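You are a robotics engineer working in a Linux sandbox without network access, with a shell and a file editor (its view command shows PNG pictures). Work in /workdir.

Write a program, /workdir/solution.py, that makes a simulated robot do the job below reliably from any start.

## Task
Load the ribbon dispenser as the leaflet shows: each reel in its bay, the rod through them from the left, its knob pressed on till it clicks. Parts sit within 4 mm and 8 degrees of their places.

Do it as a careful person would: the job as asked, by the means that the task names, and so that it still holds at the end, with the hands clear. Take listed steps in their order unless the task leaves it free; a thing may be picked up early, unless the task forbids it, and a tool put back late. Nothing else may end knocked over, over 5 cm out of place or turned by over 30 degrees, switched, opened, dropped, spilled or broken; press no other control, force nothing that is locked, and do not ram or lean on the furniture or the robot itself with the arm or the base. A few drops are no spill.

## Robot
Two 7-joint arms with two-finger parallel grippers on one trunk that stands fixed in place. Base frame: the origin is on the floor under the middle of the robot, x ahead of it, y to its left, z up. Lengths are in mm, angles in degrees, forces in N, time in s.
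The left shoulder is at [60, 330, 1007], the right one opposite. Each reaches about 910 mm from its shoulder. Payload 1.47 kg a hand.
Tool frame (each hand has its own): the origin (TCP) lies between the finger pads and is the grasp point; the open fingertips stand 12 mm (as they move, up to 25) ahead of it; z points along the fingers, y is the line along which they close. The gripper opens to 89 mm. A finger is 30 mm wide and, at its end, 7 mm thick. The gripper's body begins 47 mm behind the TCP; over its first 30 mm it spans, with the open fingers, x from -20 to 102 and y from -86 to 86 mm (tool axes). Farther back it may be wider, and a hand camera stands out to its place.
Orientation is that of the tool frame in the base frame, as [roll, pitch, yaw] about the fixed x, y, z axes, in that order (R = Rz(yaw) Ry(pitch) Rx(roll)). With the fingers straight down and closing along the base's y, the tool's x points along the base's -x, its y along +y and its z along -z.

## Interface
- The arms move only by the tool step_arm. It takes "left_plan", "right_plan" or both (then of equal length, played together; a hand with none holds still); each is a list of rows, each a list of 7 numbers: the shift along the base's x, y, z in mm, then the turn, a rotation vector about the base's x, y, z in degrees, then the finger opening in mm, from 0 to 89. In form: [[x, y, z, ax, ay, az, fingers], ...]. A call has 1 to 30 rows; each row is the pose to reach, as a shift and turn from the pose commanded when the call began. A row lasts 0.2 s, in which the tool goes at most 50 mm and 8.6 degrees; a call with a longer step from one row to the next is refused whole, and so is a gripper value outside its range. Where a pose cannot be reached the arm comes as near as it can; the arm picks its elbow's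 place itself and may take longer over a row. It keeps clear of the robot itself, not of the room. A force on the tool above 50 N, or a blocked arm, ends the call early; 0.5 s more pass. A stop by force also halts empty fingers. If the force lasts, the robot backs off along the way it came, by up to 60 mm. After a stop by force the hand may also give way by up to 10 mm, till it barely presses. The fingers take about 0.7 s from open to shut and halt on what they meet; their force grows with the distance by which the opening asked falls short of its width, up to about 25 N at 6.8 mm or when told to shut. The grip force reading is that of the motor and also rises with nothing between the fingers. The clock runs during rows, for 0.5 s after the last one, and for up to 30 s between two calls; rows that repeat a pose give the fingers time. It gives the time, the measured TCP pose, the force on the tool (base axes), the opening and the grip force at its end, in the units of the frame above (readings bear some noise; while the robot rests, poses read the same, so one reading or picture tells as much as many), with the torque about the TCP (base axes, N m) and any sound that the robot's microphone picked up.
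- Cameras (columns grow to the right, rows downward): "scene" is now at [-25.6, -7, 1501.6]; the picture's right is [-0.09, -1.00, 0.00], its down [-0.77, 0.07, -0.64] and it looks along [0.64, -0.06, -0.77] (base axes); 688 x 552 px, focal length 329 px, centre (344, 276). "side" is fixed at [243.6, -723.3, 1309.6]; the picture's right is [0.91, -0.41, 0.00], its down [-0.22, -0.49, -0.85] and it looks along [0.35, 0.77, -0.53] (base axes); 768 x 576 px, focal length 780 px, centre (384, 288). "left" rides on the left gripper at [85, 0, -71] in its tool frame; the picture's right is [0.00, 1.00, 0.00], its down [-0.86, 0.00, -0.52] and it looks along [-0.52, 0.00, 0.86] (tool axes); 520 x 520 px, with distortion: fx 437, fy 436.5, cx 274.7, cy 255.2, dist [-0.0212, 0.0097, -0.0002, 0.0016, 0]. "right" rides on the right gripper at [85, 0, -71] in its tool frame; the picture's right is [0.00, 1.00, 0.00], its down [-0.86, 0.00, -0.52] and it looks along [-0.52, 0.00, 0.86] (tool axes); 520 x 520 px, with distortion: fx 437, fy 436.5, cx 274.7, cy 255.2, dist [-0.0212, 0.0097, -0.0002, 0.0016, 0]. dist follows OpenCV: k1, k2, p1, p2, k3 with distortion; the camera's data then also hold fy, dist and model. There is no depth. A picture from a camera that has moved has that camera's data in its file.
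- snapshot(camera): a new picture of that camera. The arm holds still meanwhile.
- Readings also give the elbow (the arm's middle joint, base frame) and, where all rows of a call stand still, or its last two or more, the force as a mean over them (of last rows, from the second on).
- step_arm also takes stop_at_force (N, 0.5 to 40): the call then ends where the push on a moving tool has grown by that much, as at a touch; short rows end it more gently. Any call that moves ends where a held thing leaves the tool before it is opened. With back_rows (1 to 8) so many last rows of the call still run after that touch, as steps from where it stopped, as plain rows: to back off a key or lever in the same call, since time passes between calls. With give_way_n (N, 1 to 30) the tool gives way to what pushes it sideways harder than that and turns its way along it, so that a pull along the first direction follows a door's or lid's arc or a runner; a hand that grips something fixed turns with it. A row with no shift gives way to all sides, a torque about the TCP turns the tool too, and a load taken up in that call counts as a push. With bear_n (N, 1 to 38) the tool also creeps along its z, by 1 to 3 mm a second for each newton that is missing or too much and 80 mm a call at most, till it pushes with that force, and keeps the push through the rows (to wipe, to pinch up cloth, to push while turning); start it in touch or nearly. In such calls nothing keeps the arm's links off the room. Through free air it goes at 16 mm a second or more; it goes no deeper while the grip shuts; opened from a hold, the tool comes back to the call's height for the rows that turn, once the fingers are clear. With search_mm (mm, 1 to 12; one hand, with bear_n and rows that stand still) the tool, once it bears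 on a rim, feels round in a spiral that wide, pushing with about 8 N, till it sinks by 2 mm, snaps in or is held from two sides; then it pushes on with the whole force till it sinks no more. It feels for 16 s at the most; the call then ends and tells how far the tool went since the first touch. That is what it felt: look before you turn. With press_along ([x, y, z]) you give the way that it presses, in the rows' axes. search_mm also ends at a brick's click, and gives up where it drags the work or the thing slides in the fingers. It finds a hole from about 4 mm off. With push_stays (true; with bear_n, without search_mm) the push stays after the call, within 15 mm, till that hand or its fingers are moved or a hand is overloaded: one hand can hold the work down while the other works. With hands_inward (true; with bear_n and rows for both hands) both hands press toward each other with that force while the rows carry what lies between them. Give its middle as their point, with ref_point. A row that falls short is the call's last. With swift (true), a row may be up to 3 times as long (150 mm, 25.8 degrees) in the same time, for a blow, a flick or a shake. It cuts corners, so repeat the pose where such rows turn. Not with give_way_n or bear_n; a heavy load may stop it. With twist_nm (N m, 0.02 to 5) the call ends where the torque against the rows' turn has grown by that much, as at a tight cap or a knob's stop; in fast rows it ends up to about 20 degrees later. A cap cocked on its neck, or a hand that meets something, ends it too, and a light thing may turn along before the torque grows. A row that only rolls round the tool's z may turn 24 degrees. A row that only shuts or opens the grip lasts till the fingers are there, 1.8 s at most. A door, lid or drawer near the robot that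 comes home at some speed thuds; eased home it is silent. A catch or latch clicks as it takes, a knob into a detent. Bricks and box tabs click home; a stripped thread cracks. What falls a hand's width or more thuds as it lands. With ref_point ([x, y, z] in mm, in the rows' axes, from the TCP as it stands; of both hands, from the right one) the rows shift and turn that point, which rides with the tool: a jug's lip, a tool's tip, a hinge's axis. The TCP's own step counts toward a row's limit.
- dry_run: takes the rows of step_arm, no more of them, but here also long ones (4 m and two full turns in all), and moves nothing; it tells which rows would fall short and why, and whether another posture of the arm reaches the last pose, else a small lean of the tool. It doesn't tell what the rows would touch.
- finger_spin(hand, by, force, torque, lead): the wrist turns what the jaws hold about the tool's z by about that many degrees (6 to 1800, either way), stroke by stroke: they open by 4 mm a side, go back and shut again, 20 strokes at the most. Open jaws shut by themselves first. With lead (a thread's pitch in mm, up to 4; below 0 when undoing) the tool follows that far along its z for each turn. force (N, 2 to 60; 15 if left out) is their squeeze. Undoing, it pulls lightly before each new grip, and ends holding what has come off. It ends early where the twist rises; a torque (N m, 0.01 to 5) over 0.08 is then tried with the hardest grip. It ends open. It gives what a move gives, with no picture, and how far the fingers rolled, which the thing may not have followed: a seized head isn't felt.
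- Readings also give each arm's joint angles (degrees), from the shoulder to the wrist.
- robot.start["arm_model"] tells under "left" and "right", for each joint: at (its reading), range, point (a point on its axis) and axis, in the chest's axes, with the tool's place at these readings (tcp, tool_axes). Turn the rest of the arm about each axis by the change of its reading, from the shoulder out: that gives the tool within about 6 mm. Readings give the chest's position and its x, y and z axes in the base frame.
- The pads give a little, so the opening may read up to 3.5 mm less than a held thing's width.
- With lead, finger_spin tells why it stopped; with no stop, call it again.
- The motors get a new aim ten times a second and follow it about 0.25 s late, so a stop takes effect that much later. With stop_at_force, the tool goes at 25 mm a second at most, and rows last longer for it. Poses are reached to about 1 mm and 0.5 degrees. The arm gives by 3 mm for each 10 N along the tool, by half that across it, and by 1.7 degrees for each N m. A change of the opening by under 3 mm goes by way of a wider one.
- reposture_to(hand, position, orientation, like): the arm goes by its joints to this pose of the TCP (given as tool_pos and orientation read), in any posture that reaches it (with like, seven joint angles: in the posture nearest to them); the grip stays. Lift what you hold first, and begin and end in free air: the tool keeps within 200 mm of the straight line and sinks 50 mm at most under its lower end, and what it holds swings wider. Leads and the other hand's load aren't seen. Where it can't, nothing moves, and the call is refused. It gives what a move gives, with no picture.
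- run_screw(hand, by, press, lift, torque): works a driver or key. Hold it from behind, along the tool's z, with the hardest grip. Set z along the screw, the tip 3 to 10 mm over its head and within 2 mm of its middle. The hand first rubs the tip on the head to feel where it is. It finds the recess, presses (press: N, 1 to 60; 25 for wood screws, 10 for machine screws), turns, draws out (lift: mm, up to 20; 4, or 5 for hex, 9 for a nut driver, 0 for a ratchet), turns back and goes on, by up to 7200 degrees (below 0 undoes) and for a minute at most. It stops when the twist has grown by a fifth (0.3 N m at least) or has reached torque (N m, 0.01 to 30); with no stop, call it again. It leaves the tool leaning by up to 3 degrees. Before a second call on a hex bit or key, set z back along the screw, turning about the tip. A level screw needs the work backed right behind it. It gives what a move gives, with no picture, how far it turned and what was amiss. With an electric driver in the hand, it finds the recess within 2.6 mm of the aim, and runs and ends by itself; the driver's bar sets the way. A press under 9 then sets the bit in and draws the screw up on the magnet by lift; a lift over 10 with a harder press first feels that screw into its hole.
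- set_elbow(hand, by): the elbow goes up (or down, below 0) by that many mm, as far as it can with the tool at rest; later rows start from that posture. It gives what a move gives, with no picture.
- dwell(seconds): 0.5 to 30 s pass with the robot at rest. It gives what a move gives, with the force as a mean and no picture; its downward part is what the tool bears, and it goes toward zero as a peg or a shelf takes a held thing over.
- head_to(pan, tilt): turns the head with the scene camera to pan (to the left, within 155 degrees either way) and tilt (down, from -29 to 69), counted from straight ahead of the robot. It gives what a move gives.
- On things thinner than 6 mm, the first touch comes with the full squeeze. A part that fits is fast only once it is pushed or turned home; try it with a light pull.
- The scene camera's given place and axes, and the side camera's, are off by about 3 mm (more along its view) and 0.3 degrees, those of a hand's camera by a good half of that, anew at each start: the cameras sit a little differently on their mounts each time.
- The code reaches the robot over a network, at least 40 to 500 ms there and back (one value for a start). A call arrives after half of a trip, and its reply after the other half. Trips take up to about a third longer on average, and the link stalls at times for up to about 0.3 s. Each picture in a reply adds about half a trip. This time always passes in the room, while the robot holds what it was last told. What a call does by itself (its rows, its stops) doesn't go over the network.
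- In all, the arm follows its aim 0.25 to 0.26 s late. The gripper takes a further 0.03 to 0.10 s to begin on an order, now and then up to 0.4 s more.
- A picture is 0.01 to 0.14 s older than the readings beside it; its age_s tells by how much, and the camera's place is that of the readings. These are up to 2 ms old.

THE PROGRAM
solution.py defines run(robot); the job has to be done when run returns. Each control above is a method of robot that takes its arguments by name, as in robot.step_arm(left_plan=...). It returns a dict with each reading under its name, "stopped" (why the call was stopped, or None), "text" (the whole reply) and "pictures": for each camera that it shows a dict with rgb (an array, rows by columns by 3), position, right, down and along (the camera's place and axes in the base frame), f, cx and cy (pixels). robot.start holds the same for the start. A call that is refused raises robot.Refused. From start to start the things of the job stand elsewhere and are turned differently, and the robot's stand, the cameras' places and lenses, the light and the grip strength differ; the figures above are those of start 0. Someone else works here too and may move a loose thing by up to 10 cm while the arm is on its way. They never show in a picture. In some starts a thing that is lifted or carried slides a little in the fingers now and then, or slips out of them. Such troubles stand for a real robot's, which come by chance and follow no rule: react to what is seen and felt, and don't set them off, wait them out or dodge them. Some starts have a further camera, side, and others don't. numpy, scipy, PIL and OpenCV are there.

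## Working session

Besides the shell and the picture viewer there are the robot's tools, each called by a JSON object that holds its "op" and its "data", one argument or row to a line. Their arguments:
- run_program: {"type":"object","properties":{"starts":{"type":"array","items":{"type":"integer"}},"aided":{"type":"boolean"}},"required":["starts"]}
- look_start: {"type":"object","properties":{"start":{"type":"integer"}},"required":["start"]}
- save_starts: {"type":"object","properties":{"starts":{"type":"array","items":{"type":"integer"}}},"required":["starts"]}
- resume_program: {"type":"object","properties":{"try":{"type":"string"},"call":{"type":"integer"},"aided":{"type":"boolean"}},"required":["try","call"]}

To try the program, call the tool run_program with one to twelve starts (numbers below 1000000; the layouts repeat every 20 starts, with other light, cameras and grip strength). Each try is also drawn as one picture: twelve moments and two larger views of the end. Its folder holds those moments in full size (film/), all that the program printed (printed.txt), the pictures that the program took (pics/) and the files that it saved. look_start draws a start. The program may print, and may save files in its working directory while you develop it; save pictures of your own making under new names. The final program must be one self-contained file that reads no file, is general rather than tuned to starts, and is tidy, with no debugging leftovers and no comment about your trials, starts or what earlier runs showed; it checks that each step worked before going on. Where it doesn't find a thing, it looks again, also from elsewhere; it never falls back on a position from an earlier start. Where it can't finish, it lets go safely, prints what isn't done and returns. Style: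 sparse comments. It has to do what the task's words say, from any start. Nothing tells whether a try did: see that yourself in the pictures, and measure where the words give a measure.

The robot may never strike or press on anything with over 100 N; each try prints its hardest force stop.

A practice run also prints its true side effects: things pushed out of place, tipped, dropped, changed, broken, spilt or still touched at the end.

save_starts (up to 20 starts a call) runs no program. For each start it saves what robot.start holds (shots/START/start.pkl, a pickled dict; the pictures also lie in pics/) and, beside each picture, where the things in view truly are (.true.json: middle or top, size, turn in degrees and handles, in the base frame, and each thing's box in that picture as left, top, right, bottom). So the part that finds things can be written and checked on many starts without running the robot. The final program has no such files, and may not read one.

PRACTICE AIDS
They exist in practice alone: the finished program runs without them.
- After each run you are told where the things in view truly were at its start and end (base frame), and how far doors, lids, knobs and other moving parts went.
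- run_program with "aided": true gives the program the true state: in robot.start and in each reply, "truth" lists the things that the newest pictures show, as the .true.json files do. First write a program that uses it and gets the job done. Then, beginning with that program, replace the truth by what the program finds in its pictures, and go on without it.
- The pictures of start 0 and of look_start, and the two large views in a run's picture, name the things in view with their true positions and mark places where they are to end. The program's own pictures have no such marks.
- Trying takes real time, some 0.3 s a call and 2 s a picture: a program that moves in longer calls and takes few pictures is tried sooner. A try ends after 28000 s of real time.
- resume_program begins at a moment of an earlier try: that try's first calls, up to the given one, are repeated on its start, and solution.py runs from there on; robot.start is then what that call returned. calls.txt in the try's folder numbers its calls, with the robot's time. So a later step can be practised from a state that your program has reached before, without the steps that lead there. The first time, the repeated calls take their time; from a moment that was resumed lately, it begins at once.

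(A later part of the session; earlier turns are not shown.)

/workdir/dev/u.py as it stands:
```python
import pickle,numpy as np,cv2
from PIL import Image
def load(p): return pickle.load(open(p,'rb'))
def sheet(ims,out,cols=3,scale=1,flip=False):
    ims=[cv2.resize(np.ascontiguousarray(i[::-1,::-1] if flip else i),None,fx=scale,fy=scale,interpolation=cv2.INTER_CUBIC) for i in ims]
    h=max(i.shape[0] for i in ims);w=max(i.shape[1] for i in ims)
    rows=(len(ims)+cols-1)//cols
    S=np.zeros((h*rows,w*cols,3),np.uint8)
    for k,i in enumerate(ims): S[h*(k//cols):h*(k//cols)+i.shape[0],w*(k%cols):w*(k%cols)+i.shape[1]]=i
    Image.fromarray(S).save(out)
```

View /workdir/v/a.png

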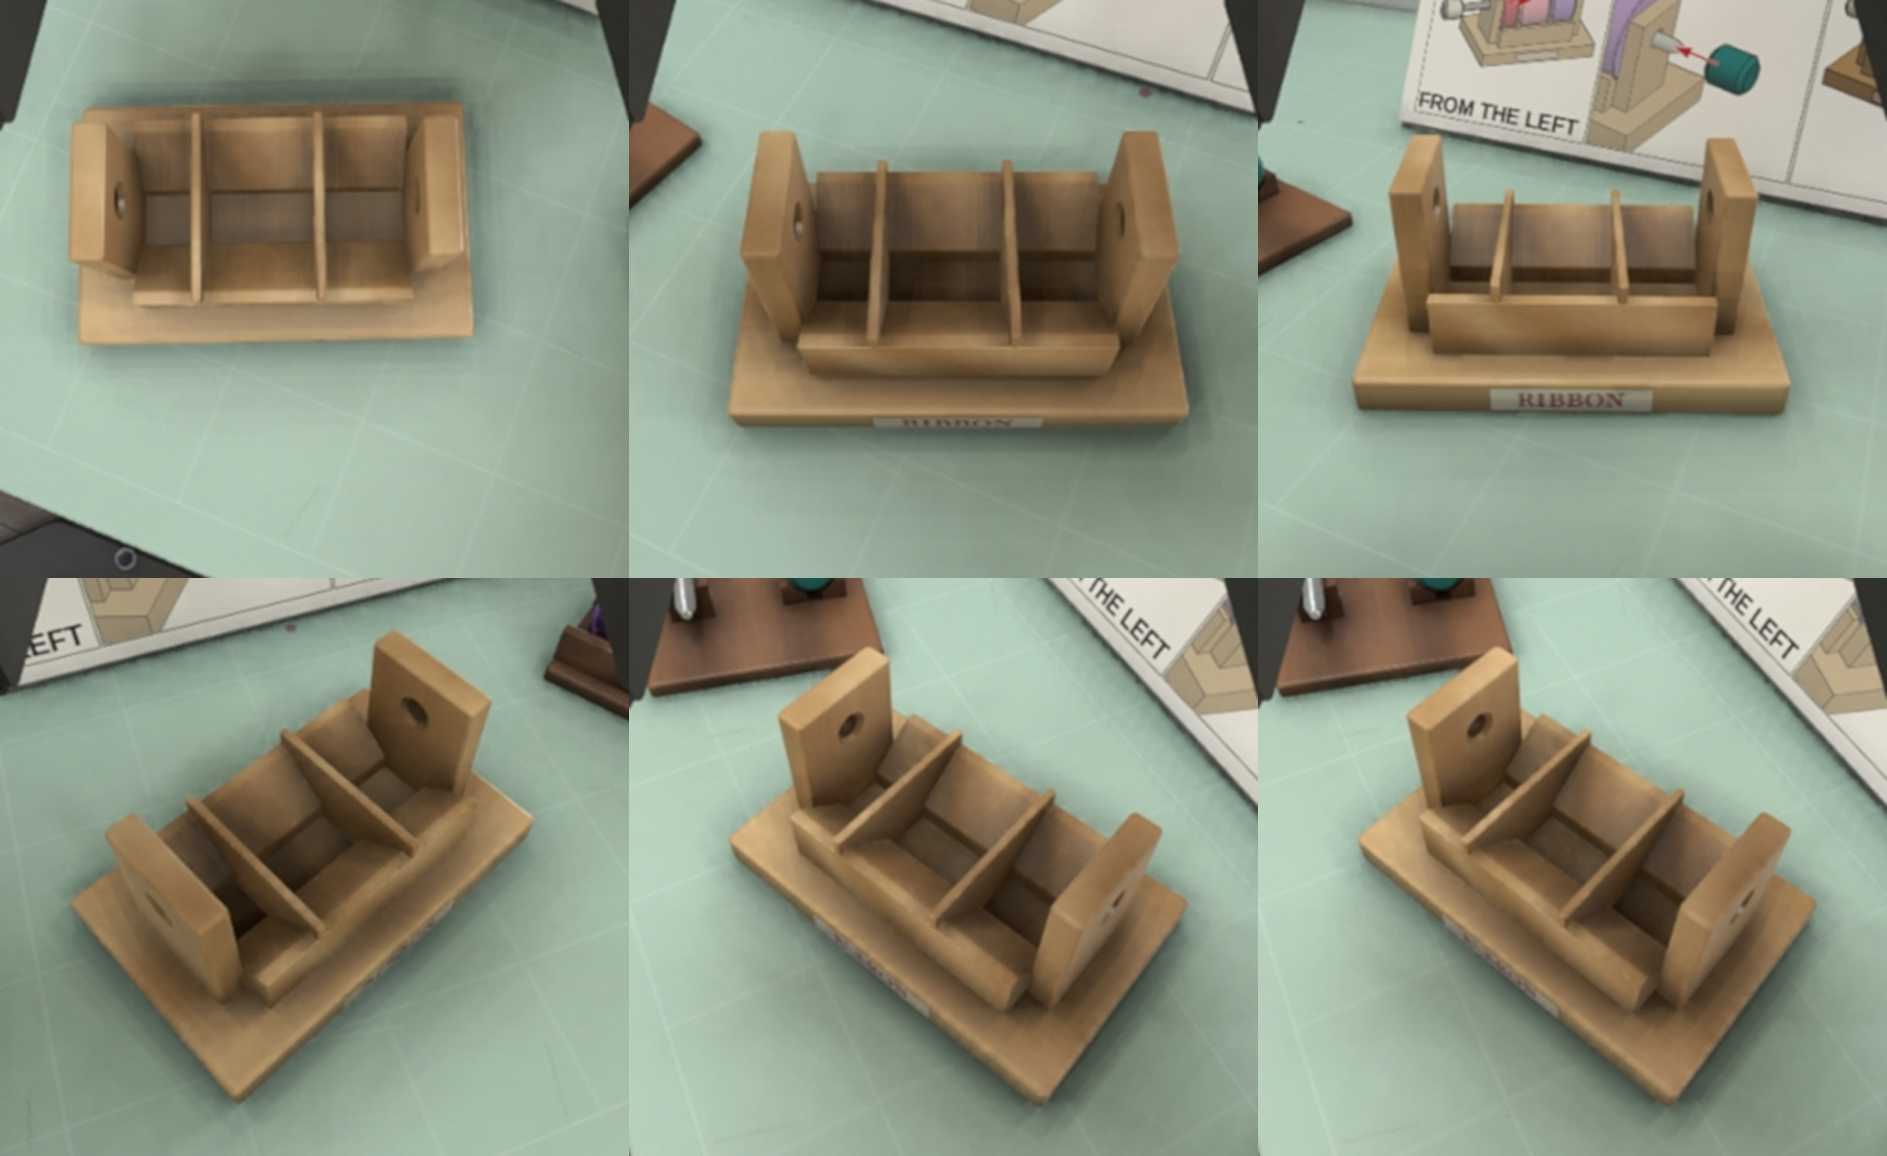

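View /workdir/v/b.png

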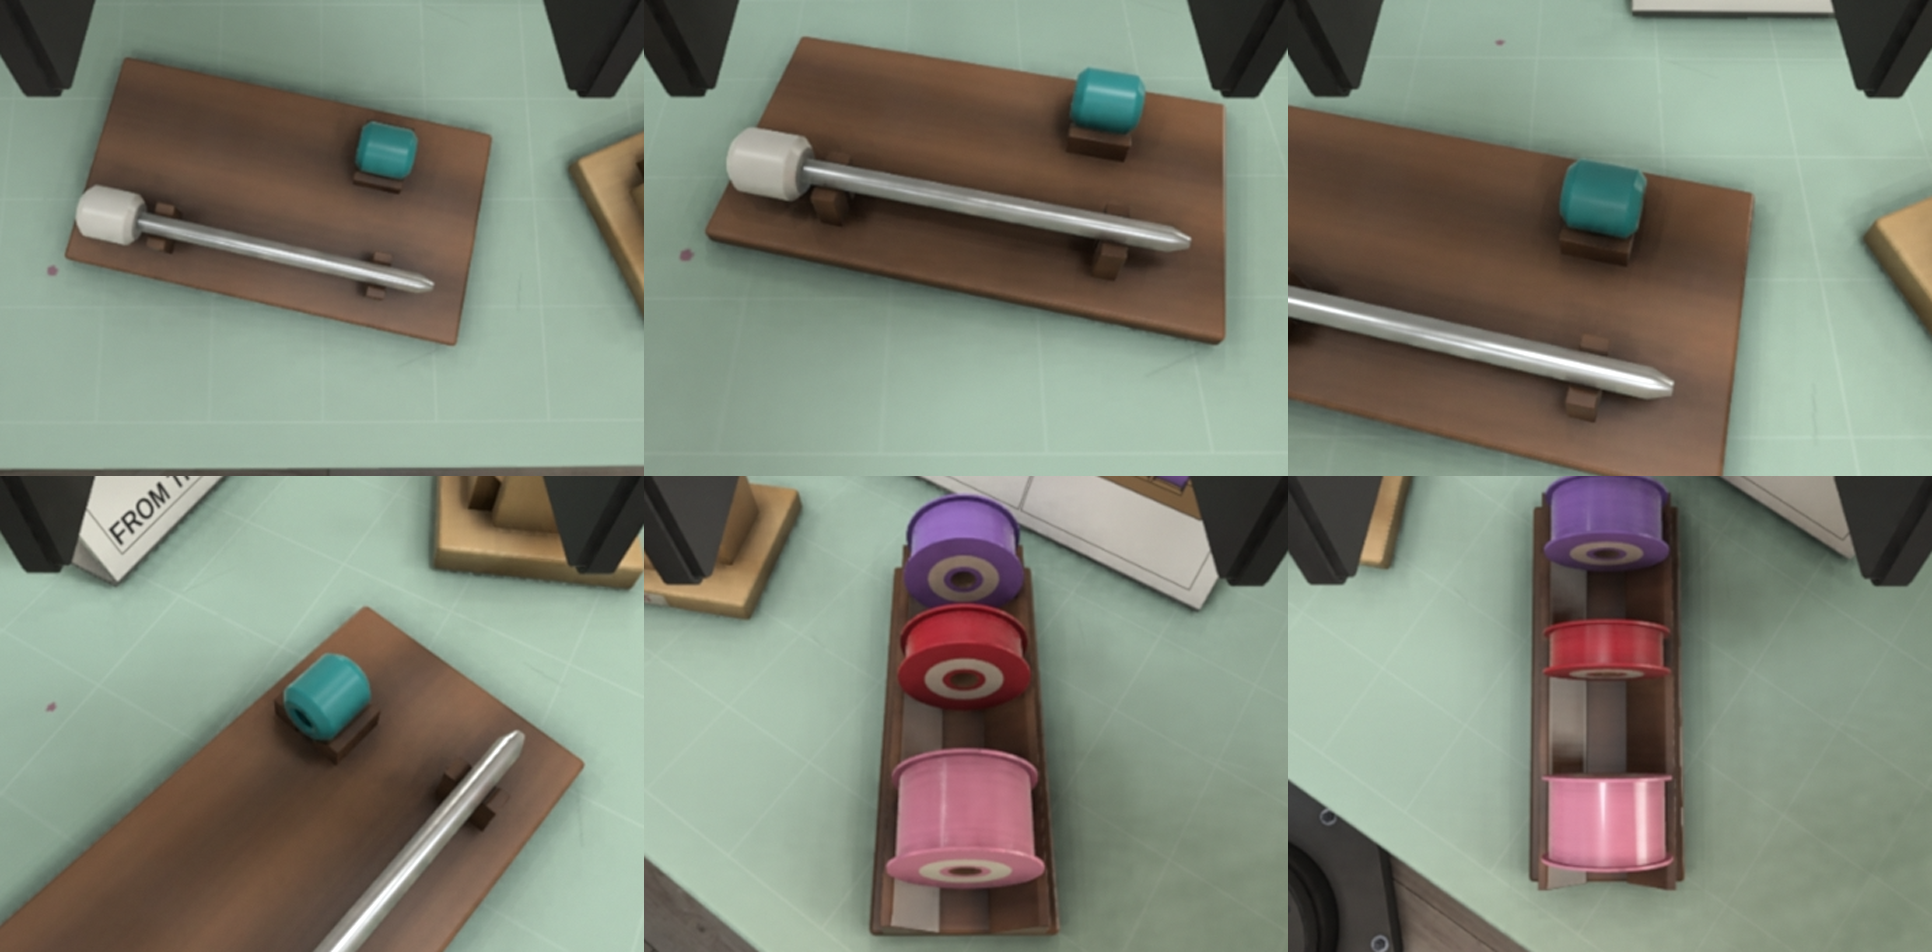

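```bash
cd /workdir; cat >> dev/u.py <<'E'
def proj(p,P):
    P=np.asarray(P,float);d=P-p['position']
    z=d@p['along'];x=d@p['right']/z;y=d@p['down']/z
    if 'dist' in p:
        k1,k2,p1,p2,k3=p['dist'];r2=x*x+y*y;g=1+k1*r2+k2*r2*r2+k3*r2**3
        x,y=x*g+2*p1*x*y+p2*(r2+2*x*x),y*g+p1*(r2+2*y*y)+2*p2*x*y
    return np.stack([p['cx']+p['f']*x,p['cy']+p.get('fy',p['f'])*y],-1)
def ray(p,uv):
    K=np.array([[p['f'],0,p['cx']],[0,p.get('fy',p['f']),p['cy']],[0,0,1]])
    n=cv2.undistortPoints(np.array(uv,float).reshape(-1,1,2),K,np.array(p.get('dist',np.zeros(5)),float)).reshape(-1,2)
    d=n[:,:1]*p['right']+n[:,1:]*p['down']+p['along']
    return d/np.linalg.norm(d,axis=1,keepdims=True)
def tri(obs):
    A=np.zeros((3,3));b=np.zeros(3)
    for p,uv in obs:
        d=ray(p,[uv])[0];M=np.eye(3)-np.outer(d,d);A+=M;b+=M@p['position']
    X=np.linalg.solve(A,b)
    return X,[np.round(proj(p,X)-uv,1).tolist() for p,uv in obs]
E
python3 - <<'E'
import sys; sys.path.insert(0,'dev')
from u import *
d='runs/003_start0/'
N='stand_top stand_front stand_front2 stand_fl stand_fr'.split()
P=[load(d+n+'.pkl')['pic'] for n in N]
def o(X,Y):
    k=int(X//629)+3*int(Y//578);X%=629;Y%=578
    return P[k],np.array([90+369-((X+.5)/1.7-.5),60+339-((Y+.5)/1.7-.5)])
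a=np.radians(-67);R=np.array([[np.cos(a),-np.sin(a),0],[np.sin(a),np.cos(a),0],[0,0,1]])
pts={'base FL top':[(79,343),(728,414),(1353,381),(732,841+0)],
'base FR top':[(473,335),(1189,413),(1790,383),(1041,1098)],
'Lwall top FL':[(69,261),(741,259),(1390,194),(779,714)],
'Lwall top BL':[(75,125),(759,131),(1415,135),(874,648)],
'Rwall top FR':[(464,254),(1180,256),(1757,196),(1052,912)],
'Rwall top BR':[(456,115),(1157,131),(1733,139),(1162,826)],
'Rwall top BL':[(424,115),(1125,131),(1706,139),(1141,812)],
'div1 F':[(197,300),(874,342),(1495,296),(839,846)],
'div1 B':[(196,114),(882,161),(1510,190),(960,733)],
'div2 F':[(322,298),(1017,342),(1624,297),(940,920)],
'div2 B':[(318,112),(1007,161),(1615,190),(1051,792)],
'rail FL top':[(134,305),(798,348),(1427,297),(792,821)],
'rail FR top':[(413,299),(1120,348),(1717,298),(1013,985)],
'rail BL top':[(817,172),(1453,204),(912,715)],
'Lhole in':[(119,200),(799,221),(1437,201),(851,726)],
'Rhole in':[(418,195),(1120,216),(1710,205)],
'V bottom back at div1':[(204,193),(886,253),(1506,268)],
}
for k,v in pts.items():
    X,e=tri([o(*q) for q in v]);print(k,np.round((X-[578,-90,740])@R,1),e)
E
```

```text
base FL top [-66.5 -41.9  10.4] [[-1.2, 1.6], [-1.4, 1.0], [-0.2, -1.0], [3.3, 0.6]]
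base FR top [ 67.9 -43.   12.2] [[0.3, 0.5], [-0.4, 0.3], [-1.0, -0.4], [1.1, 0.3]]
Lwall top FL [-53.1 -20.1  64.7] [[-1.5, 1.6], [-0.8, 2.1], [0.7, 0.0], [3.0, -1.5]]
Lwall top BL [-52.6  19.3  64.9] [[-0.7, 3.1], [-3.0, 0.2], [0.2, -0.4], [4.2, -0.1]]
Rwall top FR [ 51.9 -23.1  69.2] [[4.6, -2.9], [2.4, 0.2], [2.3, 4.5], [-7.3, -7.5]]
Rwall top BR [54.6 19.  65.2] [[0.4, 1.2], [0.2, 0.7], [-0.6, 0.7], [1.6, -2.2]]
Rwall top BL [46.4 20.1 64. ] [[-0.9, 2.3], [-0.1, 0.9], [-1.6, -0.2], [4.2, -0.8]]
div1 F [-22.7 -29.7  35.1] [[-0.7, 1.5], [-0.2, 1.2], [-0.2, 0.1], [2.6, -1.4]]
div1 B [-22.4  29.3  38.3] [[-0.7, 1.0], [-0.8, 0.3], [-0.0, -0.4], [1.7, 0.1]]
div2 F [ 16.6 -29.5  34.8] [[-0.9, 2.4], [-0.6, 1.7], [-0.7, -0.1], [4.3, -1.7]]
div2 B [16.2 28.7 39. ] [[-0.0, 0.5], [-0.5, 0.4], [-0.3, -0.4], [1.1, 0.0]]
rail FL top [-42.7 -31.1  34.2] [[-0.5, 1.0], [-2.0, 1.2], [-1.1, -1.9], [3.2, 1.8]]
rail FR top [ 44.8 -31.2  35.3] [[-0.2, 1.0], [-1.0, 2.5], [-1.1, -1.0], [3.6, -0.5]]
rail BL top [-43.8  30.1  31.7] [[-0.4, 0.3], [-0.2, -0.5], [0.5, 0.4]]
Lhole in [-43.3  -0.7  51.1] [[-0.9, 1.1], [-0.3, 1.0], [-0.0, -0.2], [2.0, -0.6]]
Rhole in [45.  -1.1 51.2] [[0.3, 1.1], [-0.3, -2.0], [-0.1, 0.8]]
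V bottom back at div1 [-22.6   6.9  19.5] [[-0.5, 0.0], [1.1, -0.1], [-0.6, 0.0]]
```

```bash
cd /workdir; python3 - <<'E'
import sys; sys.path.insert(0,'dev')
from u import *
from scipy.spatial.transform import Rotation as Rot
np.set_printoptions(suppress=True,linewidth=200)
ims=[]
for s in range(20):
    st=load(f'shots/{s}/start.pkl')
    for h in ['left','right']:
        p=st['pictures'][h];R=Rot.from_euler('xyz',st[h+'_orientation'],degrees=True).as_matrix()
        print(s,h,np.round((p['position']-st[h+'_tool_pos'])@R,1),np.round(p['along']@R,4),np.round(p['right']@R,4),p['f'],p['fy'],p['cx'],p['cy'],p['dist'],st[h+'_finger_gap'],p['rgb'].shape, st['pictures']['scene']['f'])
    ims.append(st['pictures']['left']['rgb'])
sheet(ims,'v/a.png',5,0.75,True)
E
```

```text
0 left [ 84.8  -1.  -71.3] [-0.5174  0.0006  0.8557] [ 0.0014  1.     -0.    ] 437.0 436.5 274.7 255.2 [-0.0212  0.0097 -0.0002  0.0016  0.    ] 89.0 (520, 520, 3) 328.6
0 right [ 85.4   0.6 -70.1] [-0.5179  0.0002  0.8555] [-0.0004  1.     -0.0005] 437.0 436.5 274.7 255.2 [-0.0212  0.0097 -0.0002  0.0016  0.    ] 88.5 (520, 520, 3) 328.6
1 left [ 84.5  -1.3 -71. ] [-0.5169  0.0014  0.856 ] [ 0.0016  1.     -0.0006] 437.0 436.5 274.7 255.2 [-0.0212  0.0097 -0.0002  0.0016  0.    ] 88.9 (520, 520, 3) 274.6
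1 right [ 85.6   0.9 -69.7] [-0.5167  0.0008  0.8561] [ 0.001   1.     -0.0003] 437.0 436.5 274.7 255.2 [-0.0212  0.0097 -0.0002  0.0016  0.    ] 88.8 (520, 520, 3) 274.6
2 left [ 86.2  -0.6 -71.1] [-0.5174  0.0026  0.8557] [ 0.0024  1.     -0.0016] 437.0 436.5 274.7 255.2 [-0.0212  0.0097 -0.0002  0.0016  0.    ] 88.7 (520, 520, 3) 350.1
2 right [ 84.4   0.2 -70.2] [-0.517   0.0028  0.8559] [ 0.0017  1.     -0.0022] 437.0 436.5 274.7 255.2 [-0.0212  0.0097 -0.0002  0.0016  0.    ] 88.6 (520, 520, 3) 350.1
3 left [ 84.1  -0.9 -71.2] [-0.5172  0.0008  0.8559] [ 0.0012  1.     -0.0002] 437.0 436.5 274.7 255.2 [-0.0212  0.0097 -0.0002  0.0016  0.    ] 88.8 (520, 520, 3) 331.1
3 right [ 85.4   0.5 -69.9] [-0.5166  0.0005  0.8562] [0.0012 1.     0.0002] 437.0 436.5 274.7 255.2 [-0.0212  0.0097 -0.0002  0.0016  0.    ] 88.8 (520, 520, 3) 331.1
4 left [ 85.6  -0.7 -71.2] [-0.5162  0.0023  0.8564] [ 0.0009  1.     -0.0021] 437.0 436.5 274.7 255.2 [-0.0212  0.0097 -0.0002  0.0016  0.    ] 88.6 (520, 520, 3) 303.7
4 right [ 84.8   0.5 -70.2] [-0.5166  0.0022  0.8563] [ 0.0008  1.     -0.0021] 437.0 436.5 274.7 255.2 [-0.0212  0.0097 -0.0002  0.0016  0.    ] 88.5 (520, 520, 3) 303.7
5 left [ 84.3   0.8 -71.3] [-0.5163 -0.001   0.8564] [-0.0014  1.      0.0004] 437.0 436.5 274.7 255.2 [-0.0212  0.0097 -0.0002  0.0016  0.    ] 88.8 (520, 520, 3) 281.6
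5 right [ 85.4  -0.6 -70.1] [-0.5162 -0.0003  0.8565] [-0.0002  1.      0.0003] 437.0 436.5 274.7 255.2 [-0.0212  0.0097 -0.0002  0.0016  0.    ] 88.7 (520, 520, 3) 281.6
6 left [ 84.6   0.7 -71.1] [-0.5163  0.0016  0.8564] [ 0.0007  1.     -0.0014] 437.0 436.5 274.7 255.2 [-0.0212  0.0097 -0.0002  0.0016  0.    ] 88.9 (520, 520, 3) 311.1
6 right [ 85.4  -0.2 -70.1] [-0.5164  0.0012  0.8563] [ 0.0005  1.     -0.0011] 437.0 436.5 274.7 255.2 [-0.0212  0.0097 -0.0002  0.0016  0.    ] 88.8 (520, 520, 3) 311.1
7 left [ 84.3   0.4 -71. ] [-0.5164  0.0018  0.8564] [ 0.0008  1.     -0.0016] 437.0 436.5 274.7 255.2 [-0.0212  0.0097 -0.0002  0.0016  0.    ] 89.1 (520, 520, 3) 336.2
7 right [ 85.6  -0.2 -70.4] [-0.5156  0.0015  0.8568] [ 0.0004  1.     -0.0016] 437.0 436.5 274.7 255.2 [-0.0212  0.0097 -0.0002  0.0016  0.    ] 88.6 (520, 520, 3) 336.2
8 left [ 85.2   0.8 -71.1] [-0.5177 -0.0006  0.8556] [-0.0003  1.      0.0005] 437.0 436.5 274.7 255.2 [-0.0212  0.0097 -0.0002  0.0016  0.    ] 88.7 (520, 520, 3) 334.0
8 right [ 84.8  -0.5 -69.9] [-0.5179 -0.0003  0.8554] [-0.0002  1.      0.0003] 437.0 436.5 274.7 255.2 [-0.0212  0.0097 -0.0002  0.0016  0.    ] 88.7 (520, 520, 3) 334.0
9 left [ 85.7   1.1 -71.1] [-0.5169  0.0002  0.8561] [0.001  1.     0.0003] 437.0 436.5 274.7 255.2 [-0.0212  0.0097 -0.0002  0.0016  0.    ] 88.6 (520, 520, 3) 276.2
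9 right [ 84.6  -0.9 -69.9] [-0.5168  0.0003  0.8561] [0.001  1.     0.0003] 437.0 436.5 274.7 255.2 [-0.0212  0.0097 -0.0002  0.0016  0.    ] 88.8 (520, 520, 3) 276.2
10 left [ 85.4   0.9 -71. ] [-0.5177  0.0018  0.8556] [ 0.0019  1.     -0.001 ] 437.0 436.5 274.7 255.2 [-0.0212  0.0097 -0.0002  0.0016  0.    ] 88.7 (520, 520, 3) 294.8
10 right [ 84.4  -0.8 -69.9] [-0.5169  0.0019  0.8561] [ 0.0014  1.     -0.0013] 437.0 436.5 274.7 255.2 [-0.0212  0.0097 -0.0002  0.0016  0.    ] 88.8 (520, 520, 3) 294.8
11 left [ 83.9   0.3 -71. ] [-0.5166  0.0002  0.8563] [-0.0003  1.     -0.0004] 437.0 436.5 274.7 255.2 [-0.0212  0.0097 -0.0002  0.0016  0.    ] 88.4 (520, 520, 3) 307.1
11 right [ 85.8  -0.3 -70.3] [-0.5165 -0.0001  0.8563] [-0.001   1.     -0.0004] 437.0 436.5 274.7 255.2 [-0.0212  0.0097 -0.0002  0.0016  0.    ] 88.5 (520, 520, 3) 307.1
12 left [ 84.9  -1.2 -71.2] [-0.5172 -0.0006  0.8559] [-0.0003  1.      0.0005] 437.0 436.5 274.7 255.2 [-0.0212  0.0097 -0.0002  0.0016  0.    ] 88.7 (520, 520, 3) 311.9
12 right [ 85.3   0.7 -70. ] [-0.5167 -0.0004  0.8561] [0.0002 1.     0.0007] 437.0 436.5 274.7 255.2 [-0.0212  0.0097 -0.0002  0.0016  0.    ] 89.0 (520, 520, 3) 311.9
13 left [ 84.4   0.8 -71.1] [-0.517  -0.0013  0.856 ] [0.0011 1.     0.0022] 437.0 436.5 274.7 255.2 [-0.0212  0.0097 -0.0002  0.0016  0.    ] 88.6 (520, 520, 3) 343.2
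13 right [ 85.3  -0.1 -70.1] [-0.5171 -0.0015  0.856 ] [0.0016 1.     0.0026] 437.0 436.5 274.7 255.2 [-0.0212  0.0097 -0.0002  0.0016  0.    ] 88.7 (520, 520, 3) 343.2
14 left [ 86.   -0.8 -71.3] [-0.5168  0.0003  0.8561] [0.0007 1.     0.0002] 437.0 436.5 274.7 255.2 [-0.0212  0.0097 -0.0002  0.0016  0.    ] 88.8 (520, 520, 3) 263.4
14 right [ 84.9   0.3 -70.1] [-0.5169 -0.0001  0.8561] [0.0004 1.     0.0005] 437.0 436.5 274.7 255.2 [-0.0212  0.0097 -0.0002  0.0016  0.    ] 88.6 (520, 520, 3) 263.4
15 left [ 86.2   0.2 -71.2] [-0.5169 -0.0006  0.8561] [0.0008 1.     0.0012] 437.0 436.5 274.7 255.2 [-0.0212  0.0097 -0.0002  0.0016  0.    ] 88.8 (520, 520, 3) 289.5
15 right [ 84.3  -0.1 -69.7] [-0.5173 -0.0013  0.8558] [0.0005 1.     0.0018] 437.0 436.5 274.7 255.2 [-0.0212  0.0097 -0.0002  0.0016  0.    ] 89.0 (520, 520, 3) 289.5
16 left [ 84.5   1.  -71.2] [-0.5155  0.0007  0.8569] [ 0.001   1.     -0.0002] 437.0 436.5 274.7 255.2 [-0.0212  0.0097 -0.0002  0.0016  0.    ] 89.0 (520, 520, 3) 268.1
16 right [ 85.6  -0.8 -70.1] [-0.5154  0.0004  0.857 ] [ 0.0008  1.     -0.    ] 437.0 436.5 274.7 255.2 [-0.0212  0.0097 -0.0002  0.0016  0.    ] 88.7 (520, 520, 3) 268.1
17 left [ 84.6  -0.8 -71.2] [-0.5162 -0.      0.8564] [0.0003 1.     0.0003] 437.0 436.5 274.7 255.2 [-0.0212  0.0097 -0.0002  0.0016  0.    ] 88.8 (520, 520, 3) 306.0
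17 right [ 85.8   0.6 -70. ] [-0.516  -0.0007  0.8565] [-0.0005  1.      0.0004] 437.0 436.5 274.7 255.2 [-0.0212  0.0097 -0.0002  0.0016  0.    ] 88.7 (520, 520, 3) 306.0
18 left [ 85.1   0.6 -71.2] [-0.516   0.0015  0.8566] [ 0.0013  1.     -0.0009] 437.0 436.5 274.7 255.2 [-0.0212  0.0097 -0.0002  0.0016  0.    ] 89.0 (520, 520, 3) 324.9
18 right [ 85.1  -0.9 -70.2] [-0.5164  0.0014  0.8563] [ 0.0011  1.     -0.001 ] 437.0 436.5 274.7 255.2 [-0.0212  0.0097 -0.0002  0.0016  0.    ] 88.9 (520, 520, 3) 324.9
19 left [ 84.1  -0.8 -71.1] [-0.5174  0.0015  0.8558] [ 0.0011  1.     -0.0011] 437.0 436.5 274.7 255.2 [-0.0212  0.0097 -0.0002  0.0016  0.    ] 88.6 (520, 520, 3) 298.0
19 right [ 85.7   0.3 -70.1] [-0.5179  0.001   0.8555] [ 0.0007  1.     -0.0007] 437.0 436.5 274.7 255.2 [-0.0212  0.0097 -0.0002  0.0016  0.    ] 88.8 (520, 520, 3) 298.0
```

View /workdir/v/a.png

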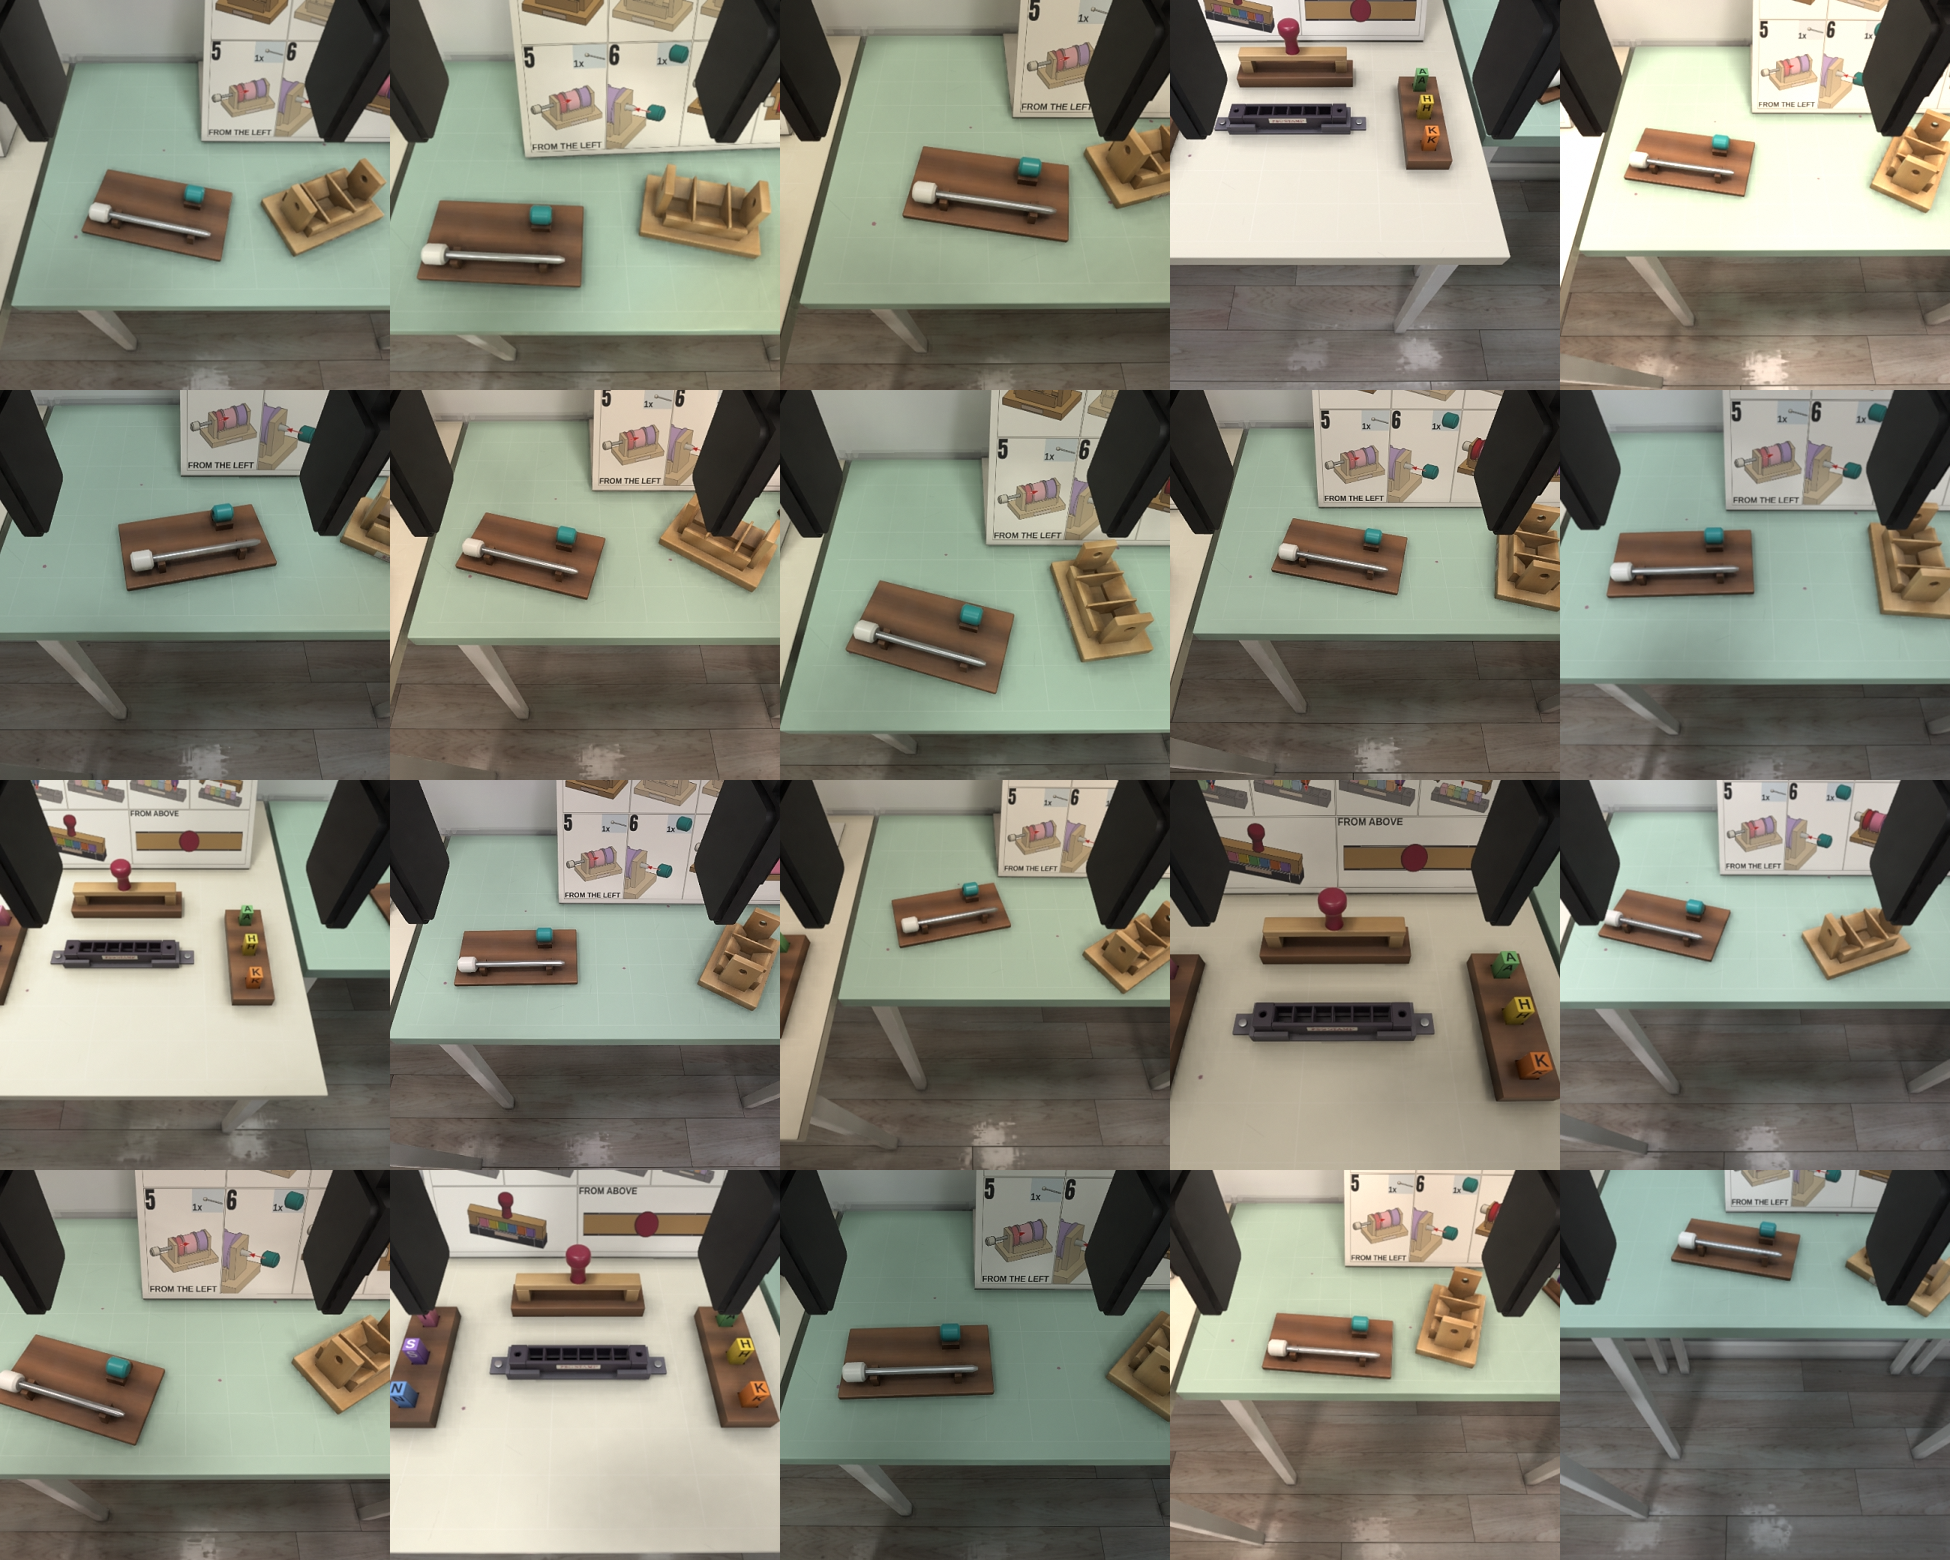

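```bash
cd /workdir; python3 - <<'E'
import sys,glob; sys.path.insert(0,'dev')
from u import *
from scipy.spatial.transform import Rotation as Rot
np.set_printoptions(suppress=True,linewidth=200)
for h,N in [('left','rest_top rod_front knob_front knob_left knob_left2 stand_left stand_fl'),('right','stand_top stand_front stand_front2 stand_fr stand_right knob_right cradle_front cradle_top cradle_side')]:
  for n in N.split():
    d=load(f'runs/003_start0/{n}.pkl');st=d['read'];p=d['pic']
    R=Rot.from_euler('xyz',st[h+'_orientation'],degrees=True).as_matrix()
    o=(p['position']-st[h+'_tool_pos'])
    print(h,n,np.round(o@R,1),np.round(o-R@[85,0,-70.6],1),np.round(p['along']@R,4),np.round(p['right']@R,4),st[h+'_orientation'],p['age_s'])
print(d['read'].keys()); print(d['read']['text'])
print(d['truth'])
E
```

```text
Traceback (most recent call last):
  File "<stdin>", line 8, in <module>
KeyError: 'left_orientation'
```

```bash
cd /workdir; python3 - <<'E'
import sys,glob; sys.path.insert(0,'dev')
from u import *
from scipy.spatial.transform import Rotation as Rot
np.set_printoptions(suppress=True,linewidth=200)
d=load(f'runs/003_start0/stand_top.pkl');print(d['read']); print([t['name'] for t in d['truth']])
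def fk(m,q):
    R=np.eye(3);t=np.zeros(3);pts=[];axs=[]
    for a,p,d in zip(m['axis'],m['point'],np.radians(np.array(q)-m['at'])):
        a=np.array(a);p=np.array(p);pts.append(R@p+t);axs.append(R@a)
        Q=Rot.from_rotvec(a/np.linalg.norm(a)*d).as_matrix()
        t=t+R@(p-Q@p);R=R@Q
    return R@m['tcp']+t,R@np.array(m['tool_axes']).T,np.array(pts),np.array(axs)
s0=load('shots/0/start.pkl')
for h in ['left','right']:
    p,R,pts,axs=fk(s0['arm_model'][h],np.zeros(7));print(h,p.round(1),R.round(3),pts.round(1),axs.round(3),sep='\n')
    for s in range(0,20,2):
        st=load(f'shots/{s}/start.pkl');p,R,_,_=fk(s0['arm_model'][h],st[h+'_joint angles'])
        print(s,st[h+'_joint angles'],(p+[0,0,1007]-st[h+'_tool_pos']).round(1),st[h+'_orientation'])
E
```

```text
{'stopped': None, 'text': 'taken', 'taken': ''}
['ribbon dispenser stand', 'satin ribbon reel', 'satin ribbon reel', 'satin ribbon reel', 'dispenser rod', 'rod knob', 'leaflet', 'letter peg', 'letter peg', 'letter peg', 'spool cradle', 'letter rack', 'rod rest', 'peg holder', 'stamp handle', 'handle rest']
left
[-41.1 330.  882.2]
[[-1.  0. -0.]
 [-0. -1. -0.]
 [-0. -0.  1.]]
[[ 60.  330.    0. ]
 [ 60.  330.    0. ]
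 [ 59.9 330.  293. ]
 [112.5 329.9 293. ]
 [ 34.9 330.  635.4]
 [ 34.9 330.  635.4]
 [-41.1 330.  732.4]]
[[ 0.  0. -1.]
 [-0.  1.  0.]
 [ 0. -0. -1.]
 [-0.  1.  0.]
 [ 0.  0. -1.]
 [-0.  1.  0.]
 [ 0.  0. -1.]]
0 [28.8, -3.7, 2.4, 107.1, 0.2, 76.5, -148.8] [ 0.1 -0.2  0.4] [-180.0, 0.0, -180.0]
2 [47.9, -13.2, -31.5, 124.6, -7.5, 67.0, -159.9] [-0.2  0.4 -0.6] [-180.0, 0.0, 180.0]
4 [73.4, -21.7, -41.7, 115.4, -14.4, 81.4, -144.0] [ 0.3 -0.1  0.2] [180.0, 0.0, 180.0]
6 [40.2, -10.8, -12.8, 118.5, -2.5, 72.0, -151.6] [-0.1 -0.2  0.3] [180.0, 0.0, 180.0]
8 [72.8, -23.7, -41.8, 118.8, -15.8, 79.6, -143.6] [ 0.1 -0.5  0.6] [180.0, 0.0, -180.0]
10 [-41.1, -15.2, 3.1, 114.9, 0.8, 80.3, 141.7] [ 0.3  0.  -0.2] [-180.0, 0.0, 180.0]
12 [60.6, -19.9, -21.2, 117.0, -7.2, 81.7, -138.5] [-0.3 -0.1  0.2] [-180.0, 0.0, 180.0]
14 [39.9, -12.8, -1.4, 114.4, -0.3, 78.4, -141.4] [-0.4 -0.6  0.3] [180.0, 0.0, -180.0]
16 [-27.8, 7.7, -14.4, 100.1, 2.0, 72.4, 137.3] [0.2 0.1 0.3] [180.0, 0.0, -180.0]
18 [48.8, -12.2, -20.5, 113.2, -4.3, 78.3, -150.4] [-0.  -0.4  0.2] [180.0, 0.0, -180.0]
right
[ -41.  -330.1  882.2]
[[-1.  0. -0.]
 [-0. -1.  0.]
 [-0.  0.  1.]]
[[  60.  -330.     0. ]
 [  60.  -330.     0. ]
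 [  60.  -330.   293. ]
 [ 112.5 -330.   293. ]
 [  34.9 -330.1  635.4]
 [  34.9 -330.1  635.4]
 [ -41.  -330.   732.4]]
[[ 0.  0.  1.]
 [ 0.  1.  0.]
 [-0.  0.  1.]
 [ 0.  1.  0.]
 [-0. -0.  1.]
 [ 0.  1. -0.]
 [-0.  0.  1.]]
0 [74.8, -42.4, -41.1, 122.0, -26.3, 92.2, -139.1] [ 0.1 -0.3  0.5] [180.0, 0.0, -179.9]
2 [-38.2, -15.1, -4.0, 120.6, -1.0, 74.6, 138.2] [-0.  -0.3 -0.2] [179.9, 0.0, -180.0]
4 [-40.4, -14.9, -5.0, 124.4, -1.3, 70.5, 135.2] [-0.6  0.2 -0.3] [180.0, 0.0, 180.0]
6 [-54.2, -15.2, 7.8, 112.7, 2.1, 82.3, 133.1] [ 0.  -0.1  0.3] [-180.0, 0.0, 180.0]
8 [-40.3, -14.7, -5.0, 125.6, -1.3, 69.0, 135.4] [-0.2  0.   0.1] [180.0, 0.0, -180.0]
10 [-31.4, -15.1, -15.4, 126.0, -4.2, 68.6, 135.2] [ 0.3 -0.3  0.2] [179.9, 0.1, 180.0]
12 [104.0, -31.8, -84.9, 101.6, -31.9, 82.8, -155.5] [-0.3  0.1 -0.3] [-180.0, 0.1, 179.9]
14 [-47.4, -15.3, -2.2, 118.2, -0.6, 77.1, 130.6] [-0.3 -0.1 -0.4] [-180.0, 0.0, -180.0]
16 [-35.8, -15.4, -7.8, 116.9, -2.1, 78.4, 137.2] [-0.4 -0.6 -0.1] [-180.0, 0.0, 180.0]
18 [-37.5, -15.4, -5.4, 119.1, -1.5, 76.2, 137.7] [-0.4 -0.3  0.1] [-180.0, 0.0, 180.0]
```

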